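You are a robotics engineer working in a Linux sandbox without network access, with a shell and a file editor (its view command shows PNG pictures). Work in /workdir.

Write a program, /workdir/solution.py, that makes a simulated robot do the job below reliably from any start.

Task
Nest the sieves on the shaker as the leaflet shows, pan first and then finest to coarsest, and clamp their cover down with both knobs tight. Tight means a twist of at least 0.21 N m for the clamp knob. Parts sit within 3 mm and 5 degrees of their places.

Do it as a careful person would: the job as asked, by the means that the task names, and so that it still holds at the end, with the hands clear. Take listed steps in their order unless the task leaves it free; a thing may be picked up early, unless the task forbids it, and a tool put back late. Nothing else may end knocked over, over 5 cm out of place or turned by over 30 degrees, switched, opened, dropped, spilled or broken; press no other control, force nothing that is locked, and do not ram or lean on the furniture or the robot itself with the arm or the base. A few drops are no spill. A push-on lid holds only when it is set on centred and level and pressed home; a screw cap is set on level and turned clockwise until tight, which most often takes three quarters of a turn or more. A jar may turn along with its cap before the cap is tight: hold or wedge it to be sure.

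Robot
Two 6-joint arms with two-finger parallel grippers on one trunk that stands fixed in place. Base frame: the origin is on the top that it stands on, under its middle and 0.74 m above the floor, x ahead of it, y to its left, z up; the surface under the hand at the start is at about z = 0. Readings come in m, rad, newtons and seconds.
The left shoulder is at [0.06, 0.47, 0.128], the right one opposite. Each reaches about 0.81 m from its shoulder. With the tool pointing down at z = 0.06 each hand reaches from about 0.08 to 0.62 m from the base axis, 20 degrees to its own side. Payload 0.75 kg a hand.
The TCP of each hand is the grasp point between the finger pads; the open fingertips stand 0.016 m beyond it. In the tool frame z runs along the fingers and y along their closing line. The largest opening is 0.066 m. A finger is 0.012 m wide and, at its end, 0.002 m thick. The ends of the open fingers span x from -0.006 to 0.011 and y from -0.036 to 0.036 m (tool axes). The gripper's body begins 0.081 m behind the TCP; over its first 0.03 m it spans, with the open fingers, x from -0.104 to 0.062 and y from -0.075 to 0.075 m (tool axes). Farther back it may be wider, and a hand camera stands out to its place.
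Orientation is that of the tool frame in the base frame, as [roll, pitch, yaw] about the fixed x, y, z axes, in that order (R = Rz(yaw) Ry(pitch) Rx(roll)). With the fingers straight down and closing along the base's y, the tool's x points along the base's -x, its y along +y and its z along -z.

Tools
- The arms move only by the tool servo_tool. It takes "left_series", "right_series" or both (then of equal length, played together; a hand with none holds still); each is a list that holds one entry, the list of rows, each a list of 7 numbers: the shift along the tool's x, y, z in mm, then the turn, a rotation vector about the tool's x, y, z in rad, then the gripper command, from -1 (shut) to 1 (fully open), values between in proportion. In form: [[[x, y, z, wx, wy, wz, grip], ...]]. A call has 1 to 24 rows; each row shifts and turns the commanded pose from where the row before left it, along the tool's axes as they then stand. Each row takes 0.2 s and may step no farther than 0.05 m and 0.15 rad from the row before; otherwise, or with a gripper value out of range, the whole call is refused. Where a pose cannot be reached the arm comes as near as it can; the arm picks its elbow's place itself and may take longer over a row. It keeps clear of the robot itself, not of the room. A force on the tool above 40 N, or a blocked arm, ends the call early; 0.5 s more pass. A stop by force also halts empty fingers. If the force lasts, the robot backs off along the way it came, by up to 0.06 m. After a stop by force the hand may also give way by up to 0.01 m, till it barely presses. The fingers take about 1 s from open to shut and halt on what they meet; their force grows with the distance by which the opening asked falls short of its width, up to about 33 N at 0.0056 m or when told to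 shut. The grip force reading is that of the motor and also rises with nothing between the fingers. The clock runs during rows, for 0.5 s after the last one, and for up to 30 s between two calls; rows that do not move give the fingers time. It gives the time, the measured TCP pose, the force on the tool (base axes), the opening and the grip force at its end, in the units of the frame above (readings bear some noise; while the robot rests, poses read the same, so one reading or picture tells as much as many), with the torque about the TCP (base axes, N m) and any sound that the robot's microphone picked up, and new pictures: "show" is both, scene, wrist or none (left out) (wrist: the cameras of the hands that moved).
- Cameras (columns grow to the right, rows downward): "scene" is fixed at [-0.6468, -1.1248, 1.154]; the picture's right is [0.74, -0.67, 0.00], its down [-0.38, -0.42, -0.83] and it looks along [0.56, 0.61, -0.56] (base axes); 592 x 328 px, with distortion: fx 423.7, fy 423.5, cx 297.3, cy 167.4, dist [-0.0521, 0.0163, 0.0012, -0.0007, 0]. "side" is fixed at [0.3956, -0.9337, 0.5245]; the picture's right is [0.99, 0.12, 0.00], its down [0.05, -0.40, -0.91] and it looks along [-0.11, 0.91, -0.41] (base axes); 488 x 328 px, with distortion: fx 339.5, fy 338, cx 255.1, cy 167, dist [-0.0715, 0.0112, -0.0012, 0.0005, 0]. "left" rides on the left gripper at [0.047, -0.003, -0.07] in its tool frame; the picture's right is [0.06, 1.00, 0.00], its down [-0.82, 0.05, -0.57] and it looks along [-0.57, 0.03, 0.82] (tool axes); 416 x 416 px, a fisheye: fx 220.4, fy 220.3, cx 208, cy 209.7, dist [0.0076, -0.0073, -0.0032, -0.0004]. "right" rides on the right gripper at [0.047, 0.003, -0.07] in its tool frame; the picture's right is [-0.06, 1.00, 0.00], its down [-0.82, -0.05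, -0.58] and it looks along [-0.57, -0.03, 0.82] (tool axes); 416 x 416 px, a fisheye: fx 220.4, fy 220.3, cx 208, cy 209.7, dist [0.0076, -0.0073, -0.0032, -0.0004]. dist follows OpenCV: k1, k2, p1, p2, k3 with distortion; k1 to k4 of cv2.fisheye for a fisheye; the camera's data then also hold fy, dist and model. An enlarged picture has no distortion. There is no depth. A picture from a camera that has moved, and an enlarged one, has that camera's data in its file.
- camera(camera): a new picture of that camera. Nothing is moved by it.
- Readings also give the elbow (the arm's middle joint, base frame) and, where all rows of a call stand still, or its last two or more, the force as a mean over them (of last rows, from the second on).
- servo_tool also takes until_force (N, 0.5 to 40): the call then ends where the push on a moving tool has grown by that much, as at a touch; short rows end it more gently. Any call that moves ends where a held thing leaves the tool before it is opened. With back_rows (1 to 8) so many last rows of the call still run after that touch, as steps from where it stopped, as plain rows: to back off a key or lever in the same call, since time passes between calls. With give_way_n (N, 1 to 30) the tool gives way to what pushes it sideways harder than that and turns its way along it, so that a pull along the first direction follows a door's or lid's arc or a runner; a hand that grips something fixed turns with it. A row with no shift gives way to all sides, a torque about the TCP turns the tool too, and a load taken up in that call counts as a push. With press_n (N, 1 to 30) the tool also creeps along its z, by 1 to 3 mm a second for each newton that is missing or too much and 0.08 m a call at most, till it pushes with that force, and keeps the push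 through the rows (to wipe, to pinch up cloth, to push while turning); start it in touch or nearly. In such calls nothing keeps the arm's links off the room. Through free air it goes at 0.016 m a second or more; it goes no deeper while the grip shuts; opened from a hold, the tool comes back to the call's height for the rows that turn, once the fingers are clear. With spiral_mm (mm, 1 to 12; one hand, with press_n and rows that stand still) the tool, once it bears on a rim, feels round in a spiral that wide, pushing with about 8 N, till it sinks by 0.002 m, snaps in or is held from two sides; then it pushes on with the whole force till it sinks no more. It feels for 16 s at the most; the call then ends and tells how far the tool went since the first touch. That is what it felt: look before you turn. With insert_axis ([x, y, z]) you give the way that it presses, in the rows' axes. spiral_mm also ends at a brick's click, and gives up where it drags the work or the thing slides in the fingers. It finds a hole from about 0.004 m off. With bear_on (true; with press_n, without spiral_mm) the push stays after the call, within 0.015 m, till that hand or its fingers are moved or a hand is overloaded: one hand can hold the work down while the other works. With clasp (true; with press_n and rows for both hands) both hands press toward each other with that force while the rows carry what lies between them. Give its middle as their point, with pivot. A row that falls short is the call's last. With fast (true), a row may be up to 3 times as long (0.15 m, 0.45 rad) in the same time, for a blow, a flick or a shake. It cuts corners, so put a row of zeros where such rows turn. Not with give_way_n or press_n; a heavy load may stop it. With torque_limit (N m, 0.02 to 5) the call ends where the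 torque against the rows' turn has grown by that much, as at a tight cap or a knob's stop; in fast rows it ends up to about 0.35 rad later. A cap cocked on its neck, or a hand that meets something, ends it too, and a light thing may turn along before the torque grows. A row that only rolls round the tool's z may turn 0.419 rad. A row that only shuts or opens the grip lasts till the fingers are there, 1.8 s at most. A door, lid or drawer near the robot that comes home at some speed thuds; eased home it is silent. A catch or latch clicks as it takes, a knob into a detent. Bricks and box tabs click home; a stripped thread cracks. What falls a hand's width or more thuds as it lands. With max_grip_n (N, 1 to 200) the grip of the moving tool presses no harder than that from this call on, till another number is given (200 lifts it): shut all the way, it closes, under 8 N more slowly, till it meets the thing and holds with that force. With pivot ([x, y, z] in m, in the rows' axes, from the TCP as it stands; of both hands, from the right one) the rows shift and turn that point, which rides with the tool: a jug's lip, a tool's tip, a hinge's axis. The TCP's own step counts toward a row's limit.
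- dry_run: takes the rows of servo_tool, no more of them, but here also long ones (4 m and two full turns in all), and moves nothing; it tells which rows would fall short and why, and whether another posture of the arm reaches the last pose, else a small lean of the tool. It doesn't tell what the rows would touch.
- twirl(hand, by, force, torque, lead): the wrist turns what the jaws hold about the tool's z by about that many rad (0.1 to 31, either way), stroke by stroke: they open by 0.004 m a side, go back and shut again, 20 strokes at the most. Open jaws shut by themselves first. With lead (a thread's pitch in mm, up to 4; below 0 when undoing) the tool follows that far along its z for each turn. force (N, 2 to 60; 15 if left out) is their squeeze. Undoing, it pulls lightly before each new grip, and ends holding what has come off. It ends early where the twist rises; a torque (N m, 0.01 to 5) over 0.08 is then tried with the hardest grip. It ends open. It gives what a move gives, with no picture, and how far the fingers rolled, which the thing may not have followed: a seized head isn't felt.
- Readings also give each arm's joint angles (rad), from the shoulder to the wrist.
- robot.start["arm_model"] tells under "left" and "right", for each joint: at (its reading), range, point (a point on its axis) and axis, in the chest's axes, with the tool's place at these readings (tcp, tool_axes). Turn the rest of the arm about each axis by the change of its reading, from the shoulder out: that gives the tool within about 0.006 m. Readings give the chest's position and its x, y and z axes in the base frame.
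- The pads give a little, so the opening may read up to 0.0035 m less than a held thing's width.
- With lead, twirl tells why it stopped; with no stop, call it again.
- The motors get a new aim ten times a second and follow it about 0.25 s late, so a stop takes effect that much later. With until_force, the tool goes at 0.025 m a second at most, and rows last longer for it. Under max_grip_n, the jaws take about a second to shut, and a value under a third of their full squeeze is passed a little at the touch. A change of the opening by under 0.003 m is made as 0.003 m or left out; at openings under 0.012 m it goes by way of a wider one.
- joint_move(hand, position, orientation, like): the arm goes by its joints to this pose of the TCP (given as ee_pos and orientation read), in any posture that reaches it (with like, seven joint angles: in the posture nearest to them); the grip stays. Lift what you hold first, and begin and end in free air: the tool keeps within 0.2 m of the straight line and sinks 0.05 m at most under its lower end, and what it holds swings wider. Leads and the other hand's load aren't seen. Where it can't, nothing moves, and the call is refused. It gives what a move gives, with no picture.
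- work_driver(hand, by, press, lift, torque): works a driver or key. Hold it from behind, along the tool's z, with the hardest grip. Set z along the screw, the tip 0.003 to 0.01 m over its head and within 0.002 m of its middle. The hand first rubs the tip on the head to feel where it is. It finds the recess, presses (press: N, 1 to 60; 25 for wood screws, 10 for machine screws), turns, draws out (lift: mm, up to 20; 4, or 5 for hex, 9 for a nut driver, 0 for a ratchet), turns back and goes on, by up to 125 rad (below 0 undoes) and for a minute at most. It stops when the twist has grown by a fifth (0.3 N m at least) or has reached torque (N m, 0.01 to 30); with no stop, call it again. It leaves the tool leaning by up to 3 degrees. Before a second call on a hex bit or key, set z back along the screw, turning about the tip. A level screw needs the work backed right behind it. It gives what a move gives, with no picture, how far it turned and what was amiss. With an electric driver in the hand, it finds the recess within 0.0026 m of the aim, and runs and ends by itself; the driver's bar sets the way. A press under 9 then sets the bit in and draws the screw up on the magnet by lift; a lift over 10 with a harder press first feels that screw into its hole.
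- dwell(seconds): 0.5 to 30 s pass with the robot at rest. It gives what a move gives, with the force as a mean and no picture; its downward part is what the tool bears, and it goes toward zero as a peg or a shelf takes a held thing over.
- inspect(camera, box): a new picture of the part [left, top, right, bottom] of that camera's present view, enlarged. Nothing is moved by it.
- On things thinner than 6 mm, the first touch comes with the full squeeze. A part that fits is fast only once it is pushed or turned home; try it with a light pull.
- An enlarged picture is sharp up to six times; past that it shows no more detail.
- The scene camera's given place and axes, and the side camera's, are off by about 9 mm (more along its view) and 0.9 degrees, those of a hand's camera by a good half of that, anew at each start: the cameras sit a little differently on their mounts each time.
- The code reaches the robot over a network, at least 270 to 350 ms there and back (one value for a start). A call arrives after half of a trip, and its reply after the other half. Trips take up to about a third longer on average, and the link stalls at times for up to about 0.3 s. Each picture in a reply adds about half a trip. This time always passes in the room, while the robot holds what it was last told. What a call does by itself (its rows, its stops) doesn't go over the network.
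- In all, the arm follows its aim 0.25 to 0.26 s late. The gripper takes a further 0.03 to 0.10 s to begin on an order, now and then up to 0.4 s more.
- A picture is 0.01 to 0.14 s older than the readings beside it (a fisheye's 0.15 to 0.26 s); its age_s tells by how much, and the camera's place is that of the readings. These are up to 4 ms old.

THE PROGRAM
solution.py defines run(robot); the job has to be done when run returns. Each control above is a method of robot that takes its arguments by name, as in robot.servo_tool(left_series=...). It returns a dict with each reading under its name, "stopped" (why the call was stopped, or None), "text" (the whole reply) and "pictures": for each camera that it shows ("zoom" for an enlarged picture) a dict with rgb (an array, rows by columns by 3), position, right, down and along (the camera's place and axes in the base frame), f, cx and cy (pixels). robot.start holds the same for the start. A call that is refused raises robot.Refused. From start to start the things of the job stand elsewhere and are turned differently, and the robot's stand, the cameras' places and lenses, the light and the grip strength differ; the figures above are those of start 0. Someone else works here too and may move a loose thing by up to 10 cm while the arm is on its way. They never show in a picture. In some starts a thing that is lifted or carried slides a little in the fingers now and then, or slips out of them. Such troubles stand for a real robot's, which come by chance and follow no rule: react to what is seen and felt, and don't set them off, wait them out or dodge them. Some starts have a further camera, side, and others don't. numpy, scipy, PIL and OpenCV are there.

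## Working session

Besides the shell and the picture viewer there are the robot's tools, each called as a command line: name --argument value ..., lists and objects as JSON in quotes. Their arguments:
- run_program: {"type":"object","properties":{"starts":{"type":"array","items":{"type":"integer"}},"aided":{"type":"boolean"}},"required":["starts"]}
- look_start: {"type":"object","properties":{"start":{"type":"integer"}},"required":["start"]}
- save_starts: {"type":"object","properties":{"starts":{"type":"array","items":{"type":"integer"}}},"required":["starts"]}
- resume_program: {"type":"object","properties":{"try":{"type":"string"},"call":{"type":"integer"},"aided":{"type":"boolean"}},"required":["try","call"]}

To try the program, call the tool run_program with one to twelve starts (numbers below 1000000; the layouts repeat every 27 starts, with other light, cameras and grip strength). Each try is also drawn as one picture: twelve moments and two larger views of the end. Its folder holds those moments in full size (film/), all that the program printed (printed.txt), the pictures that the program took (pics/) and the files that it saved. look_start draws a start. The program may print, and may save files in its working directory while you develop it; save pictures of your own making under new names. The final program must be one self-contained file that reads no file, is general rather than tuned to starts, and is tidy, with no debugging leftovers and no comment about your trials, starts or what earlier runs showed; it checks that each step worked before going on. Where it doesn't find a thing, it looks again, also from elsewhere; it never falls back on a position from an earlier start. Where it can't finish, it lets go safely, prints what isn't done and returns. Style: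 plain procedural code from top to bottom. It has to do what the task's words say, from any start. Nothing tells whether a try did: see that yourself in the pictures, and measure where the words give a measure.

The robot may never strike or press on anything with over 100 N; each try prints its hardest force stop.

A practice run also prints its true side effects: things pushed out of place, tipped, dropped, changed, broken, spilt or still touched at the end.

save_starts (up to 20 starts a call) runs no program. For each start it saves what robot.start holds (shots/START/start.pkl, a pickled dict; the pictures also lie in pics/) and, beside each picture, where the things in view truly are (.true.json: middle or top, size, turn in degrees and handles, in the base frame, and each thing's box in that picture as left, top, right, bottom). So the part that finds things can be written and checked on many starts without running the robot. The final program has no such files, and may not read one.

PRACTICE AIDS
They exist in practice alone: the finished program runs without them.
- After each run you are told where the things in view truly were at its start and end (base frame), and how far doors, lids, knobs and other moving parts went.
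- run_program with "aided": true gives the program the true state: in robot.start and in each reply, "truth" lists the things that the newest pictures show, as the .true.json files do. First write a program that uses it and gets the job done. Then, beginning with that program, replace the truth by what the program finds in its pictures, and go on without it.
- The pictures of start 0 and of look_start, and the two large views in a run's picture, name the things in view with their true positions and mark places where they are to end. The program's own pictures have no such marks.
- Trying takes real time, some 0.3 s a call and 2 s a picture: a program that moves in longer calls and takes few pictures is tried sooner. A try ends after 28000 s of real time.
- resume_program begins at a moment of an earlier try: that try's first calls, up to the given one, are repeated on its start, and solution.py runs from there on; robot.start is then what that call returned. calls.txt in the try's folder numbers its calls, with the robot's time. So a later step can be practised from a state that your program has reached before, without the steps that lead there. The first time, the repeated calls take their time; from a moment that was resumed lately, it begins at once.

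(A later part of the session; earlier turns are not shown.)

```bash
cd /workdir && wc -l src/*.py && cat src/d_fit.py
```

```text
   97 src/a_kin.py
   86 src/b_pic.py
  127 src/c_find.py
  281 src/d_fit.py
  187 src/e_room.py
  344 src/f_move.py
  324 src/g_carry.py
  431 src/h_job.py
 1877 total
# ---------------------------------------------------------------- fitting edges

PLAIN, COLOUR, DARK = 0, 1, 2
# Circular edges in mm: radius, height, what marks the edge, the way to the marked side (outward, upward),
# and the range in which it shows, as the cosine between the outward direction and the way to the camera.
CIRCLES = {
    "sieve": [(51.0, 30.0, PLAIN, (1, 0), -1, 0.03), (47.1, 26.6, COLOUR, (0, -1), -1, -0.08),
              (47.0, 29.0, PLAIN, (1, 0), 0.1, 1), (50.3, 26.7, COLOUR, (0, -1), 0.2, 1),
              (50.3, 11.9, COLOUR, (0, 1), 0.2, 1), (46.7, 11.5, COLOUR, (0, 1), -0.85, -0.15),
              (50.4, 7.0, PLAIN, (1, 0), 0.2, 1)],
    "pan": [(50.9, 30.1, PLAIN, (1, 0), -1, 0.03), (47.7, 30.3, PLAIN, (1, 0), 0.1, 1),
            (46.8, 29.2, PLAIN, (1, 0), -1, -0.1), (50.8, 8.1, PLAIN, (1, 0), 0.1, 1)],
    "cover": [(51.0, 8.8, PLAIN, (1, 0), -1, 0), (50.9, 5.1, PLAIN, (1, 0), 0.05, 1),
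              (8.9, 9.4, DARK, (-1, 0), 0.1, 1), (8.8, 25.8, DARK, (-1, 0), -1, -0.05)],
    "knob": [(14.2, 8.0, DARK, (-1, 0), 0, 1), (14.3, 19.4, DARK, (-1, 0), -1, 0)],
    "near knob": [(14.6, 7.7, DARK, (-1, 0), 0.2, 1), (12.9, 21.0, DARK, (-1, 0), -1, -0.2),
                  (4.2, 21.0, DARK, (-1, 0), -1, 1), (8.3, 0.0, PLAIN, (1, 0), 0.5, 1)],
    "shaker": [(54.0, 73.0, PLAIN, (1, 0), -1, 0), (47.0, 73.0, PLAIN, (1, 0), -1, 1),
               (54.0, 65.0, PLAIN, (1, 0), 0.2, 1)],
    "bar": [],
}
ROD_APART, ROD_RADIUS, ROD_TOP = 0.08, 0.004, 0.2415
# Half length, half width, bottom and top.
SLABS = {"bar": (0.0957, 0.018, 0.0, 0.012), "shaker": (0.062, 0.094, 0.055, 0.065)}


def kind_of(name):
    return "sieve" if name in SIEVES else name.split()[0]


def lean(thing):
    return np.linalg.norm(thing["R"][:2, 2])


def tumbled_outline(camera):
    """The outline of a knob's black head and bright hub from any side, in rows like those of outline."""
    out, rows = rz(np.linspace(0, 2 * np.pi, 30, endpoint=False))[..., 0], []
    for radius, z, mark, upward in ((14.2, 20, DARK, -1), (14.2, 8.7, DARK, 1), (8.3, 0, PLAIN, 0),
                                    (4.2, 0, DARK, 0), (4.2, 21, PLAIN, 0)):
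        rows += [[*(way * radius + UP * z), *np.cross(UP, way), *(UP * upward - way), mark] for way in out]
    for side in np.outer((1, -1), unit(np.cross(UP, camera))):
        for radius, heights, mark in ((14.2, range(10, 20, 2), DARK), (8.3, range(1, 7, 2), PLAIN)):
            rows += [[*(side * radius + UP * z), *UP, *-side, mark] for z in heights]
    rows, steps = np.array(rows), np.arange(-30, 31)
    ray = rows[:, None, :3] + unit(camera * 1000 - rows[:, :3])[:, None] * steps[:, None]
    radius, z = np.hypot(ray[..., 0], ray[..., 1]), ray[..., 2]
    inside = (radius < np.where(z > 9, 13.7, 7.8)) & (z > 0.4) & (z < 19.6)
    # The head's rims show only where nothing of the knob lies behind them either.
    hidden = (inside & ((steps > 0) | (radius[:, steps == 0] > 14))).any(1)
    return rows[~hidden] / ([1000] * 3 + [1] * 7)


def outline(name, camera):
    """Edge points of a thing that show from a camera place, all in the thing's own axes.

    Each row holds the point, the edge's direction, the way to the marked side and the mark."""
    kind, rows = kind_of(name), []
    if kind == "tumbled":
        return tumbled_outline(camera)

    def add(points, tangents, toward, mark):
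        edge = np.hstack([points, np.broadcast_to(tangents, points.shape), np.broadcast_to(toward, points.shape),
                          np.full((len(points), 1), mark)])
        if kind == "bar":
            swept = np.cumsum(np.linalg.norm(np.diff(unit(points - camera), axis=0), axis=1))
            edge = edge[np.unique(swept // 0.02, return_index=True)[1]]
        rows.append(edge)

    def circle(radius, middle, mark, toward, low, high):
        a = np.linspace(0, 2 * np.pi, 60 if radius > 0.02 else 30, endpoint=False)
        out = np.stack([np.cos(a), np.sin(a), 0 * a], 1)
        ray = camera - middle - out * radius
        facing = (unit(ray) * out).sum(1)
        shown = (facing >= low) & (facing <= high)
        if kind == "sieve" and high < 0:
            at_rim = out * radius + ray * (0.03 - middle[2]) / ray[:, 2:].clip(1e-4)
            shown &= np.hypot(at_rim[:, 0], at_rim[:, 1]) < 0.0468
        out = out[shown]
        add(middle + out * radius, np.cross(UP, out), out * toward[0] + UP * toward[1], mark)

    for radius, z, *rest in CIRCLES["near knob" if kind == "knob" and np.linalg.norm(camera) < 0.125 else kind]:
        circle(radius / 1000, UP * z / 1000, *rest)
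    if kind in SLABS:
        *half, bottom, top = SLABS[kind]
        for axis, sign in ((0, 1), (0, -1), (1, 1), (1, -1)):
            out, length = np.eye(3)[axis] * sign, half[1 - axis]
            count = int(length * (600 if kind == "bar" else 200)) + 5
            edge = out * half[axis] + np.outer(np.linspace(-0.9, 0.9, count) * length, np.cross(UP, out))
            near = camera @ out > half[axis]
            add(edge + UP * top, np.cross(UP, out), -out, PLAIN if near or kind == "shaker" else COLOUR)
            if near and kind == "bar":
                add(edge + UP * bottom, np.cross(UP, out), UP, COLOUR)
                for side in np.outer((1, -1), np.cross(UP, out)):
                    if camera @ side < length:
                        corner = out * half[axis] + side * length
                        add(corner + np.outer(np.linspace(0.002, top - 0.002, 8), UP), UP, -side, COLOUR)
    if kind == "bar":
        for x, radius in ((-ROD_APART, 0.0047), (0, 0.0113), (ROD_APART, 0.0047)):
            circle(radius, np.array([x, 0, 0.012]), PLAIN, (1, 0), -1, 1)
    if kind == "shaker":
        for y in (-ROD_APART, ROD_APART):
            foot = np.array([0, y, 0])
            for side in np.outer((1, -1), unit(np.cross(UP, camera - foot))):
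                add(foot + side * ROD_RADIUS + np.outer(np.linspace(0.08, ROD_TOP - 0.006, 20), UP), UP, side, PLAIN)
    return np.vstack(rows)


def measure(view, place, axes, thing, window):
    """Compare a thing's outline with the edges within about window pixels of it in a view.

    Gives the outline's points, each one's pixel motion per metre, how far off the edge lies,
    how clear that edge is, and whether the point is in sight."""
    rows = outline(thing["name"], thing["R"].T @ (place - thing["p"]))
    points, to_camera = rows[:, :3] @ thing["R"].T + thing["p"], thing["R"].T @ axes
    c = (points - place) @ axes
    pixels = lens(view, c)
    motion = np.stack([(lens(view, c + step) - pixels) / 1e-5 for step in np.eye(3) * 1e-5], 2)
    tangent = unit((motion @ (rows[:, 3:6] @ to_camera)[..., None])[..., 0])
    normal = tangent[:, ::-1] * [-1, 1]
    slope = (normal[:, None] @ motion)[:, 0]
    sign = np.where((slope * (rows[:, 6:9] @ to_camera)).sum(1) < 0, -1, 1)[:, None]
    normal, slope = normal * sign, slope * sign @ axes.T
    steps = np.arange(-np.ceil(2 * window) - 1, np.ceil(2 * window) + 1.1, 0.5)
    line = pixels[:, None] + normal[:, None] * steps[:, None]
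    F = sum(sample(view["F"], line + tangent[:, None] * k) for k in (-1.2, 0, 1.2)) / 3
    change, mark = F[:, 2:] - F[:, :-2], rows[:, 9:]
    a, b, _ = HUE.get(thing["name"], (0, 0, 0))
    strength = np.where(mark == PLAIN, np.linalg.norm(change, axis=2),
                        np.where(mark == DARK, -change[..., 0], 1.5 * change[..., 1:] @ [a, b])).clip(0)
    before, at, after, steps = strength[:, :-2], strength[:, 1:-1], strength[:, 2:], steps[2:-2]
    merit = ((at >= before) & (at > after)) * np.sqrt(at) * np.exp(-0.5 * (steps / window) ** 2)
    best = np.arange(len(rows)), merit.argmax(1)
    before, at, after = before[best], at[best], after[best]
    off = steps[best[1]] + 0.25 * np.clip((before - after) / np.minimum(before - 2 * at + after, -1e-9), -1, 1)
    in_sight = (sample(view["open"], pixels[None])[0] > 0.99) & (c[:, 2] > 0.01)
    return points, slope, off, at ** 2 / (at ** 2 + 0.03 ** 2) * (merit[best] > 0) * in_sight, in_sight


def shows(view, place, axes, thing):
    c = (thing["p"] + 0.02 * UP - place) @ axes
    far = np.linalg.norm(c)
    return c[2] > 0 and far < 0.6 and np.abs(lens(view, c) - view["cx"]).max() < view["cx"] + view["f"] * 0.12 / far


def window_for(view, window):
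    return window if view["wide"] else max(window * view["f"] / 315, 1.2)


def weigh(view, off, clear, window):
    return clear / (1 + (off / window) ** 2) ** 2 * 0.3 * min(1, 600 / view["f"])


# How far a pose may be off its guess: each column is a likely shift and turn.
ON_TABLE = np.diag([0.02, 0.02, 1e-6, 1e-6, 1e-6, 0.3])


def calibrate(views, things, errors, windows):
    """Fit both arms' errors, and the places of things standing on the table, to the edges in the views."""
    spread = np.concatenate([ERROR_SPREAD, ERROR_SPREAD, np.tile(np.diag(ON_TABLE), len(things))])
    for window in windows:
        H = np.diag(spread ** -2.0)
        g = -H @ np.concatenate([*(errors[h] for h in HANDS), np.zeros(6 * len(things))])
        for view in views:
            x, first, wide = errors[view["hand"]], ERRORS * HANDS.index(view["hand"]), window_for(view, window)
            place, axes = eye(view, x)
            moved = [eye(view, x + step) for step in np.eye(ERRORS) * 1e-6]
            effect = np.array([[*(p - place), *rotvec(A @ axes.T)] for p, A in moved]).T / 1e-6
            for k, thing in enumerate(things):
                if shows(view, place, axes, thing):
                    points, slope, off, clear, _ = measure(view, place, axes, thing, wide)
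                    J, own = np.zeros((len(off), len(g))), 2 * ERRORS + 6 * k
                    J[:, first:first + ERRORS] = -np.hstack([slope, np.cross(points - place, slope)]) @ effect
                    J[:, own:own + 6] = np.hstack([slope, np.cross(points - thing["p"], slope)])
                    weighted = J.T * weigh(view, off, clear, wide)
                    H, g = H + weighted @ J, g + weighted @ off
        step = np.linalg.solve(H, g)
        for hand, change in zip(HANDS, step[:2 * ERRORS].reshape(2, -1)):
            errors[hand] = errors[hand] + change
        for thing, move in zip(things, step[2 * ERRORS:].reshape(-1, 6)):
            thing.update(p=thing["p"] + move[:3], R=rot(move[3:]) @ thing["R"])


def fit(views, errors, guess, windows, spread=ON_TABLE):
    """Fit one thing's pose to the views. spread tells how far shift and turn may be off the guess.

    The result also tells how many outline points were in sight and which share of them lay on an edge."""
    thing, moved, prior = dict(guess), np.zeros(6), np.linalg.inv(spread @ spread.T)
    eyes = [(view, *eye(view, errors[view["hand"]])) for view in views]
    for window in windows:
        H, g, hits, count = prior, -prior @ moved, 0, 0
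        for view, place, axes in eyes:
            if shows(view, place, axes, thing):
                wide = window_for(view, window)
                points, slope, off, clear, in_sight = measure(view, place, axes, thing, wide)
                J = np.hstack([slope, np.cross(points - thing["p"], slope)])
                weighted = J.T * weigh(view, off, clear, wide)
                H, g = H + weighted @ J, g + weighted @ off
                hits, count = hits + clear @ np.exp(-0.5 * (off / (0.7 * wide)) ** 2), count + in_sight.sum()
        step = np.linalg.solve(H, g)
        moved += step
        thing.update(p=thing["p"] + step[:3], R=rot(step[3:]) @ thing["R"], match=hits / (count + 5), count=count)
    return thing


def refit(views, errors, guess, spread, starts=18):
    """The best of several fits that begin at the guess and round it."""
    steps = np.random.default_rng(0).normal(size=(starts, 6)) @ spread.T * (np.arange(starts) > 0)[:, None]
    tries = [fit(views[:1], errors, dict(guess, p=guess["p"] + step[:3], R=rot(step[3:]) @ guess["R"]),
                 [14, 9, 6, 4, 3, 2][k % 3:], spread) for k, step in enumerate(steps)]
    tries = sorted(tries, key=lambda t: -t["match"])[:5 if len(views) > 1 else 1]
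    finals = [fit(views, errors, thing, [5, 4] * (k % 2) + [3, 2, 2, 1.7], spread) for k, thing in enumerate(tries)]
    return max(finals, key=lambda t: t["match"])


def hidden_by(view, errors, thing):
    """A copy of a view in which the part that a thing covers does not count."""
    place, axes = eye(view, errors[view["hand"]])
    points = outline(thing["name"], thing["R"].T @ (place - thing["p"]))[:, :3]
    points = np.vstack([points, points * [0.92, 0.92, 0]]) @ thing["R"].T + thing["p"]
    hull = cv2.convexHull(lens(view, (points - place) @ axes).clip(-2000, 2000).astype(np.int32))
    return dict(view, open=cv2.erode(cv2.fillConvexPoly(view["open"].copy(), hull, 0), np.ones((7, 7), np.uint8)))


def unmasked(view):
    """A copy of a view in which dark things that touch the fingers count."""
    return dict(view, open=np.pad(np.ones_like(view["open"][4:-4, 4:-4]), 4))


def search(views, errors, name, free):
    """The best match for a thing on the table, among the cells marked free."""
    kind = name if name in SIEVES else kind_of(name)
    layers = [overhead(view, errors[view["hand"]], CHART_HEIGHT.get(kind, 0.019)) for view in views]
    found = []
    for spot, value in peaks(chart(layers, kind) * free, 3):
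        turns = {"bar": np.arange(0, np.pi, 0.1), "shaker": np.arange(-0.7, 0.71, 0.05)}.get(kind, [0])
        tries = [fit(views, errors, dict(name=name, p=spot, R=rz(a)), [2.5]) for a in turns]
        thing = fit(views, errors, max(tries, key=lambda t: t["match"]), [3, 2.5, 2, 1.5, 1.2, 1.2])
        found.append(dict(thing, likeness=value))
    return max(found, key=lambda t: t["match"] * max(t["likeness"], 0) ** 0.5)


HEAD = np.array([0, 0, 0.0145])
# The ways in which a knob comes to rest: how far it is tipped, and how high the middle of its head then is.
RESTS = [(0.0, 0.0145), (np.pi / 4, 0.016), (np.pi / 2, 0.014), (np.pi, 0.0065)]


def dark_middle(view, errors, z):
    """Where the middle of what is dark in an enlarged view lies on the level plane at height z."""
    place, axes = eye(view, errors[view["hand"]])
    dark = np.argwhere(darkness(view["F"]) * view["open"] > 0.5)
    v, u = np.median(dark, 0) if len(dark) else (view["cy"], view["cx"])
    ray = axes @ [u - view["cx"], v - view["cy"], view["f"]]
    return place + ray * (z - place[2]) / ray[2]


def fit_resting(views, errors, name):
    """The pose of the knob in these enlarged views, whichever way up it lies; in doubt, upright."""
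    found, spread = [], np.diag([0.004, 0.004, 0.0005, 0.01, 0.01, 0.3])
    for tip, height in RESTS:
        middle = np.median([dark_middle(view, errors, height) for view in views], 0)
        for yaw in np.arange(0, 2 * np.pi, 0.45):
            R, aside = rz(yaw) @ ry(-tip), rz(yaw)[:, 0] * 0.003 * (np.sin(tip) < 0.1)
            guess = dict(name="tumbled", p=middle + aside - R @ HEAD, R=R)
            found.append(dict(fit(views, errors, guess, [7, 5, 4, 3, 2, 2], spread), name=name, tip=tip))
    log("   rests", [np.round([t["match"] for t in found if t["tip"] == tip], 2).max().item() for tip, _ in RESTS])
    return max(found, key=lambda t: t["match"] - 0.04 * (t["tip"] > 0))


def uncovered(things):
    """The cells of the table that none of these things stands on."""
    free = np.ones(GRID.shape[:2], bool)
    for thing in things:
        local = np.abs((GRID - thing["p"]) @ rz(heading(thing["R"][:, 0])))
        if thing["name"] in SLABS:
            half = (0.1, 0.022) if thing["name"] == "bar" else (0.08, 0.11)
            free &= (local[..., :2] > half).any(2)
        else:
            free &= np.hypot(local[..., 0], local[..., 1]) > (0.025 if kind_of(thing["name"]) == "knob" else 0.06)
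    return free
```

```bash
cd /workdir && cat src/f_move.py
```

```text
# ---------------------------------------------------------------- moving

def note(cell, reply):
    """Keep the readings of a reply."""
    for hand, arm in cell.arm.items():
        if hand + "_joint angles" in reply:
            arm.q = inverse(AS_READ[hand], *read_pose(reply, hand))
            arm.width = reply[hand + "_gripper_width"]
            arm.force, arm.torque = np.array(reply[hand + "_force"]), np.array(reply[hand + "_wrist_torque"])
    return reply


def friction(q):
    """By how much each joint's aim must lead it: a share for its weight, and one toward the way it moves."""
    weight = 0.021 * np.sin(q[1] + BEND) + 0.01 * np.sin(q[1] + q[2])
    return (np.array([0, -weight, -0.0095, 0, -0.003, 0]),
            np.array([0.004, 0.0065 + 0.28 * abs(weight), 0.0095, 0.004, 0.004, 0.005]))


def shorten(hand, first, aims):
    """Split the steps between aims that would be too long for one row."""
    out = []
    for a, b in zip([first, *aims], aims):
        (p0, R0), (p1, R1) = forward(AS_READ[hand], a), forward(AS_READ[hand], b)
        count = int(max(np.linalg.norm(p1 - p0) / 0.046, np.linalg.norm(rotvec(R1 @ R0.T)) / 0.138)) + 1
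        out.extend(np.linspace(a, b, count + 1)[1:])
    return out


def send(cell, hand, aims, strict=True, **options):
    """Run the arm through these aims, given as joint readings. Tells whether it ran them all.

    A new opening of the fingers gets a row of its own first. If strict, a stop is trouble."""
    arm, rows = cell.arm[hand], []
    aims = [arm.aim] * (arm.opening != arm.sent) + shorten(hand, arm.aim, aims)
    p0, R0 = forward(AS_READ[hand], arm.aim)
    for p, R in zip(*forward(AS_READ[hand], np.array(aims))):
        rows.append([*(R0.T @ (p - p0) * 1000).tolist(), *rotvec(R0.T @ R).tolist(), 2 * arm.opening / OPEN - 1])
        p0, R0 = p, R
    arm.sent = arm.opening
    for first in range(0, len(rows), 24):
        reply = note(cell, cell.robot.servo_tool(**{hand + "_series": [rows[first:first + 24]]}, **options))
        remarks = [key for key in reply if "out of reach" in key or "leant on" in key]
        if any("leant on" in remark for remark in remarks):
            cell.caution = min(cell.caution + 0.005, 0.02)
        if reply["stopped"] or remarks:
            arm.aim, arm.lost = arm.q, True
            if strict:
                raise Trouble(f"the {hand} arm fell short: {reply['stopped'] or remarks[0]}")
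            return False
    arm.aim = aims[-1]
    return True


def jump(cell, hand, q):
    """Go by the joints to these readings, which also makes the aim known again."""
    arm, (p, R) = cell.arm[hand], forward(AS_READ[hand], q)
    arm.side = np.sign(q - arm.q) * (np.abs(q - arm.q) > 0.04)
    orientation = Rotation.from_matrix(R).as_euler("xyz")
    note(cell, cell.robot.joint_move(hand=hand, position=p.tolist(), orientation=orientation.tolist()))
    arm.aim, arm.lost = q, False


def relax(cell, hand):
    """Aim the arm at where it is."""
    jump(cell, hand, cell.arm[hand].q + friction(cell.arm[hand].q)[0])


def follow(cell, hand, legs, step=0.028, trim=0.0, **options):
    """Follow legs of true joint angles in rows of this length, leading each joint by its friction.

    Up to trim of the error that the joints now show is made up for as well."""
    arm, aims = cell.arm[hand], []
    if arm.lost:
        relax(cell, hand)
        trim = 0.0
    last, (lead, band) = arm.q, friction(arm.q)
    bias = (arm.aim - arm.q - lead - band * arm.side).clip(-trim, trim)
    for leg in legs:
        p, R = forward(AS_READ[hand], leg)
        turned = Rotation.from_matrix(R[1:] @ np.swapaxes(R[:-1], 1, 2)).magnitude() if len(leg) > 1 else []
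        rows = np.cumsum([0, *np.maximum(np.linalg.norm(np.diff(p, axis=0), axis=1), np.multiply(turned, 0.28)) / step])
        for at in np.linspace(0, rows[-1], max(int(np.ceil(rows[-1])), 1) + 1)[1:]:
            q = np.array([np.interp(at, rows, column) for column in leg.T]) - cell.errors[hand][:6]
            moves = np.abs(q - last) > 0.002
            arm.side, last = np.where(moves, np.sign(q - last), arm.side), np.where(moves, q, last)
            lead, band = friction(q)
            aims.append(q + lead + band * arm.side + bias)
    return send(cell, hand, aims, **options)


def line(cell, hand, p, R, step=0.015, trim=0.015):
    """Move the tool straight to a pose."""
    p0, R0 = tool(cell, hand)
    share = np.linspace(0, 1, 25)[:, None]
    turns = Rotation.from_rotvec(share * rotvec(R @ R0.T)).as_matrix()
    leg = posture(cell, hand, p0 + share * (p - p0), turns @ R0)
    if slack(hand, leg[-1] - cell.errors[hand][:6]) < -0.008:
        raise Trouble("out of reach")
    follow(cell, hand, [leg], step, trim)


def rise(cell, hand, height, step=0.008):
    """Move the tool straight up, as far as the arm's reach allows."""
    p, R = tool(cell, hand)
    tops = p + np.linspace(0, height, 11)[:, None] * UP
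    within = slack(hand, posture(cell, hand, tops, R) - cell.errors[hand][:6]) > 0
    if within.any():
        line(cell, hand, tops[within][-1], R, step, 0.0)


def settle(cell, hand, p, R, points, within, height=0.002, lean=0.025, tries=6):
    """Work off the last error of the tool's pose, with the small joints where they can do it.

    within bounds the level error of these points of the tool frame, height their mean height and lean the turn."""
    arm, goal = cell.arm[hand], p + points @ R.T

    def miss(q):
        at, turned = forward(root_of(cell, hand), q)
        off = goal - at - points @ turned.T
        return np.concatenate([off[:, :2].ravel() / within / len(off) ** 0.5, [off[:, 2].mean() / height],
                               rotvec(R @ turned.T) / lean])

    def size(error):
        return max(np.linalg.norm(error[:-4]), abs(error[-4]), np.linalg.norm(error[-3:]))

    for _ in range(tries):
        q = joints(cell, hand)
        error = miss(q)
        DEBUG.setdefault("settle", []).append(float(round(size(error), 1)))
        if size(error) < 1:
            return
        J = np.stack([error - miss(q + step) for step in np.eye(6) * 1e-6], 1) / 1e-6
        for used in ([3, 4, 5], [2, 3, 4, 5], [0, 3, 4, 5], [0, 2, 3, 4, 5], [1, 2, 3, 4, 5], [0, 1, 2, 3, 4, 5]):
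            change = np.zeros(6)
            change[used] = np.linalg.solve(J[:, used].T @ J[:, used] + 300 * np.eye(len(used)), J[:, used].T @ error)
            if size(error - J @ change) < 0.8:
                break
        side = np.where(np.abs(change) > 0.001, np.sign(change), arm.side)
        aim = arm.aim + 0.8 * change.clip(-0.03, 0.03) * (side * change > 0) + 0.6 * friction(q)[1] * (side - arm.side)
        arm.side = side
        send(cell, hand, [aim] * 3)


def set_opening(cell, hand, opening):
    arm = cell.arm[hand]
    arm.opening = opening
    send(cell, hand, [arm.aim], strict=False)


def travel(cell, hand, goal):
    """Take the empty hand to these true joint angles. Only one arm is out at a time."""
    park(cell, other(hand))
    arm = cell.arm[hand]
    arm.parked = False
    follow(cell, hand, free_route(cell, hand, goal))


def park(cell, hand):
    arm = cell.arm[hand]
    if not arm.parked:
        follow(cell, hand, free_route(cell, hand, mirrored(hand, PARKED)))
        arm.parked = True


# ---------------------------------------------------------------- looking

def snapshot(cell, hand):
    """A picture from a hand's camera, once the arm has come to rest."""
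    note(cell, cell.robot.dwell(seconds=0.5))
    view = make_view(hand, cell.mount[hand], cell.robot.camera(camera=hand)["pictures"][hand])
    return develop(view, cell.tint[hand]) if hand in cell.tint else view


def close_up(cell, view, point, radius):
    """An enlarged picture of a point that the present wide view shows."""
    place, axes = eye(view, cell.errors[view["hand"]])
    half = int(np.clip(view["f"] * radius / np.linalg.norm(point - place), 35, 150))
    u, v = np.clip(lens(view, (point - place) @ axes), half + 1, len(view["rgb"]) - half - 2).astype(int).tolist()
    picture = cell.robot.inspect(camera=view["hand"], box=[u - half, v - half, u + half, v + half])["pictures"]["zoom"]
    return develop(make_view(view["hand"], view["mount"], picture), cell.tint[view["hand"]])


def viewpoints(cell, hand, point, count, far, low, skip=()):
    """Well spread, free postures from which a hand's camera sees a point: up to that far, from above that angle."""
    (offset, _), random, drawn = cell.mount[hand], cell.random.uniform, 3000
    toward = leaning(random(-np.pi, np.pi, drawn), np.pi / 2 - random(low, low + 1.1, drawn).clip(None, 1.5))
    places = point - toward[..., 2] * random(far - 0.09, far, (drawn, 1))
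    R = toward @ rz(random(-1.2, 1.2, drawn)) @ ry(random(-0.05, 0.25, drawn))
    q = posture(cell, hand, places - R @ offset, R)
    usable = (slack(hand, q) > 0.15) & (q[:, 2] > 0.9)
    q, places = q[usable], places[usable]
    rays = places[:, None] + (point - places)[:, None] * np.linspace(0, 0.85, 20)[:, None]
    usable = (clearance(cell, hand, q, OPEN) > 0.03) & (distance(obstacles(cell, skip), rays).min(1) > 0.003)
    q, marks = q[usable], np.hstack([places, 0.06 * q])[usable]
    chosen = [np.linalg.norm(q - joints(cell, hand), axis=1).argmin()] if len(q) and count else []
    while 0 < len(chosen) < count:
        chosen.append(np.linalg.norm(marks[:, None] - marks[chosen], axis=2).min(1).argmax())
    return q[chosen]


SURVEY = np.array([[-0.29, -0.44, 2.17, 0.57, 1.36, -1.02], [0.55, -0.06, 1.32, -0.28, 2.02, -1.19],
                   [0.68, 0.23, 1.02, 0.26, 1.47, -0.8], [1.19, -0.29, 1.7, -0.13, 1.95, 0.07],
                   [1.0, 0.0, 1.24, 0.35, 1.68, 1.17], [1.01, -0.27, 1.74, 0.27, 1.73, 1.33],
                   [0.59, -0.26, 1.63, 0.37, 1.88, 0.66], [0.3, 0.21, 0.97, 0.31, 2.08, 0.83]])
KNOBS = ("knob 1", "knob 2")
LOOSE = ("bar",) + SIEVES + ("cover", "pan") + KNOBS
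LEAST_LIKENESS = {"bar": 0.45, "sieve": 0.07, "cover": 0.3, "pan": 0.45, "knob": 0.5, "shaker": 0.45}
SEEN = 0.42
NEARLY_THERE = np.diag([0.004, 0.004, 0.001, 0.005, 0.005, 0.03])
UNSURE = np.diag([0.003, 0.003, 0.003, 0.07, 0.07, 0.03])


def convincing(thing):
    return thing["match"] > 0.43 and thing["likeness"] > LEAST_LIKENESS[kind_of(thing["name"])]


def find_leaflet(views, errors, things):
    """The near right corner of the leaflet's foot: the paper is the largest patch that is bluer than the table."""
    blue = blend([overhead(v, errors[v["hand"]], 0.005) for v in views], lambda F: F[..., 2])
    beyond = GRID - things["shaker"]["p"]
    paper = (blue > 0.07) & uncovered(things.values()) & (beyond[..., 0] > 0) & (np.abs(beyond[..., 1] - 0.3) < 0.3)
    paper = cv2.morphologyEx(paper.astype(np.uint8), cv2.MORPH_OPEN, np.ones((5, 5), np.uint8))
    labels = cv2.connectedComponents(paper)[1]
    patch = GRID[labels == np.bincount(labels.ravel(), minlength=2)[1:].argmax() + 1]
    if len(patch) < 500:
        raise Trouble("the leaflet was not found")
    x = np.percentile(patch[:, 0], 0.5)
    return np.array([x, patch[patch[:, 0] < x + 0.06, 1].min()]) - 0.005


def survey(cell):
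    """Look the table over with both hands; find the things and the arms' errors. A second look is from other angles."""
    views, sway = [], np.array([0.1, 0, 0, 0.12, 0, 0.3]) * bool(cell.things)
    cell.things, cell.missing = {}, {}
    for hand in HANDS:
        taken = []
        for q in SURVEY + cell.random.uniform(-sway, sway, SURVEY.shape):
            jump(cell, hand, mirrored(hand, q))
            taken.append(snapshot(cell, hand))
        jump(cell, hand, mirrored(hand, PARKED))
        cell.tint[hand] = table_tint(taken)
        views += [develop(view, cell.tint[hand]) for view in taken]
    cell.errors = rough_errors(views)
    for names, windows in ((LOOSE[:6], [4, 3, 2, 1.5]), (("shaker",) + LOOSE[6:], [2, 1.5, 1.2, 1])):
        for name in names:
            cell.things[name] = search(views, cell.errors, name, uncovered(cell.things.values()))
        calibrate(views, list(cell.things.values()), cell.errors, windows)
    if not convincing(cell.things["shaker"]):
        raise Trouble("the shaker was not found")
    cell.leaflet = find_leaflet(views, cell.errors, cell.things)
    return views


def study_shaker(cell, views):
    """Look closely at the shaker from several sides, to know it and the arms' errors best where it counts."""
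    shaker = cell.things["shaker"]
    for hand in HANDS:
        for q in viewpoints(cell, hand, shaker["p"] + 0.13 * UP, 3, 0.26, 0.1, ["shaker"]):
            travel(cell, hand, q)
            view = snapshot(cell, hand)
            views += [view, close_up(cell, view, shaker["p"] + 0.07 * UP, 0.065)]
    calibrate(views, list(cell.things.values()), cell.errors, [2, 1.5, 1.2, 1, 1, 1])
    for name in LOOSE:
        thing = fit(views, cell.errors, cell.things[name], [1.2])
        log("survey", name, thing["p"][:2], round(thing["likeness"], 2), round(thing["match"], 2))
        if not convincing(thing):
            forget(cell, name)


def forget(cell, name):
    """Note that a thing is no longer where it was thought to be."""
    cell.missing[name] = cell.things.pop(name)


def near_views(cell, name, point, count):
    """Views of a thing at this point from several sides, one by one, while the hand is still there."""
    for hand in sorted(HANDS, key=lambda h: cell.arm[h].parked):
        postures = viewpoints(cell, hand, point + 0.01 * UP, count, 0.22, 0.5, [name])
        count -= len(postures)
        for q in postures:
            travel(cell, hand, q)
            yield snapshot(cell, hand)


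def look_round(cell, name, guess):
    """Measure a thing that is near this pose, from two sides. Gives None if it is not seen there."""
    views = list(near_views(cell, name, guess["p"], 2))
    seen = refit(views, cell.errors, guess, 2.5 * UNSURE, 60) if views else dict(guess, match=0)
    log("   round", name, ((seen["p"] - guess["p"]) * 1e3).round(1), "lean %.1f" % np.degrees(lean(seen)), round(seen["match"], 2))
    keep(cell, views, [seen])
    return seen if seen["match"] > SEEN else None


def look_at_knob(cell, name, spot):
    """See which way up a knob at this spot lies. Gives None if that is not clear."""
    views = [close_up(cell, view, spot + 0.012 * UP, 0.03) for view in near_views(cell, name, spot, 4)]
    if not views:
        return None
    seen = fit_resting(views, cell.errors, name)
    log("   rest", name, seen["p"], np.degrees(seen["tip"]), round(seen["match"], 2))
    keep(cell, views, [dict(seen, name="tumbled")])
    if seen["match"] < 0.48:
        return None
    return seen if seen["tip"] else dict(seen, p=seen["p"] * [1, 1, 0], R=np.eye(3))


def look_on_table(cell, name, spot):
    """Find a thing on the table: first round a spot, then everywhere. Gives None if it is not found."""
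    hands, views = sorted(HANDS, key=lambda hand: np.linalg.norm(spot - SHOULDER[hand])), []
    rounds = [(hand, viewpoints(cell, hand, spot + 0.02 * UP, 2, 0.33, 0.7), 0.17) for hand in hands]
    for hand in hands:
        postures = mirrored(hand, SURVEY)
        rounds.append((hand, postures[clearance(cell, hand, postures, OPEN) > 0.02], 1))
    for hand, postures, radius in rounds:
        for q in postures:
            travel(cell, hand, q)
            views.append(snapshot(cell, hand))
        if len(postures):
            free = uncovered(cell.things.values()) & (np.linalg.norm(GRID - spot, axis=2) < radius)
            thing = search(views, cell.errors, name, free)
            log("   look_for", name, thing["p"], round(thing["likeness"], 2), round(thing["match"], 2))
            keep(cell, views[-len(postures):][:2], [thing])
            knob = name in KNOBS and thing["likeness"] > 0.35 and look_at_knob(cell, name, thing["p"])
            if knob or convincing(thing):
                return knob or thing
            if name not in KNOBS and thing["likeness"] > LEAST_LIKENESS[kind_of(name)] and thing["match"] > 0.2:
                thing = look_round(cell, name, thing)
                if thing:
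                    return thing
    return None


def find_missing(cell):
    """Look again for each thing whose place is not known, also up on the shaker if it was last there."""
    for name, last in list(cell.missing.items()):
        thing = None
        if np.linalg.norm((last["p"] - cell.things["shaker"]["p"])[:2]) < 0.1 and last["p"][2] > 0.05:
            thing = look_round(cell, name, last)
        thing = thing or look_on_table(cell, name, last["p"] * [1, 1, 0])
        if not thing:
            raise Trouble(f"the {name} was not found")
        cell.things[name] = {**thing, "found anew": True}
        del cell.missing[name]
```

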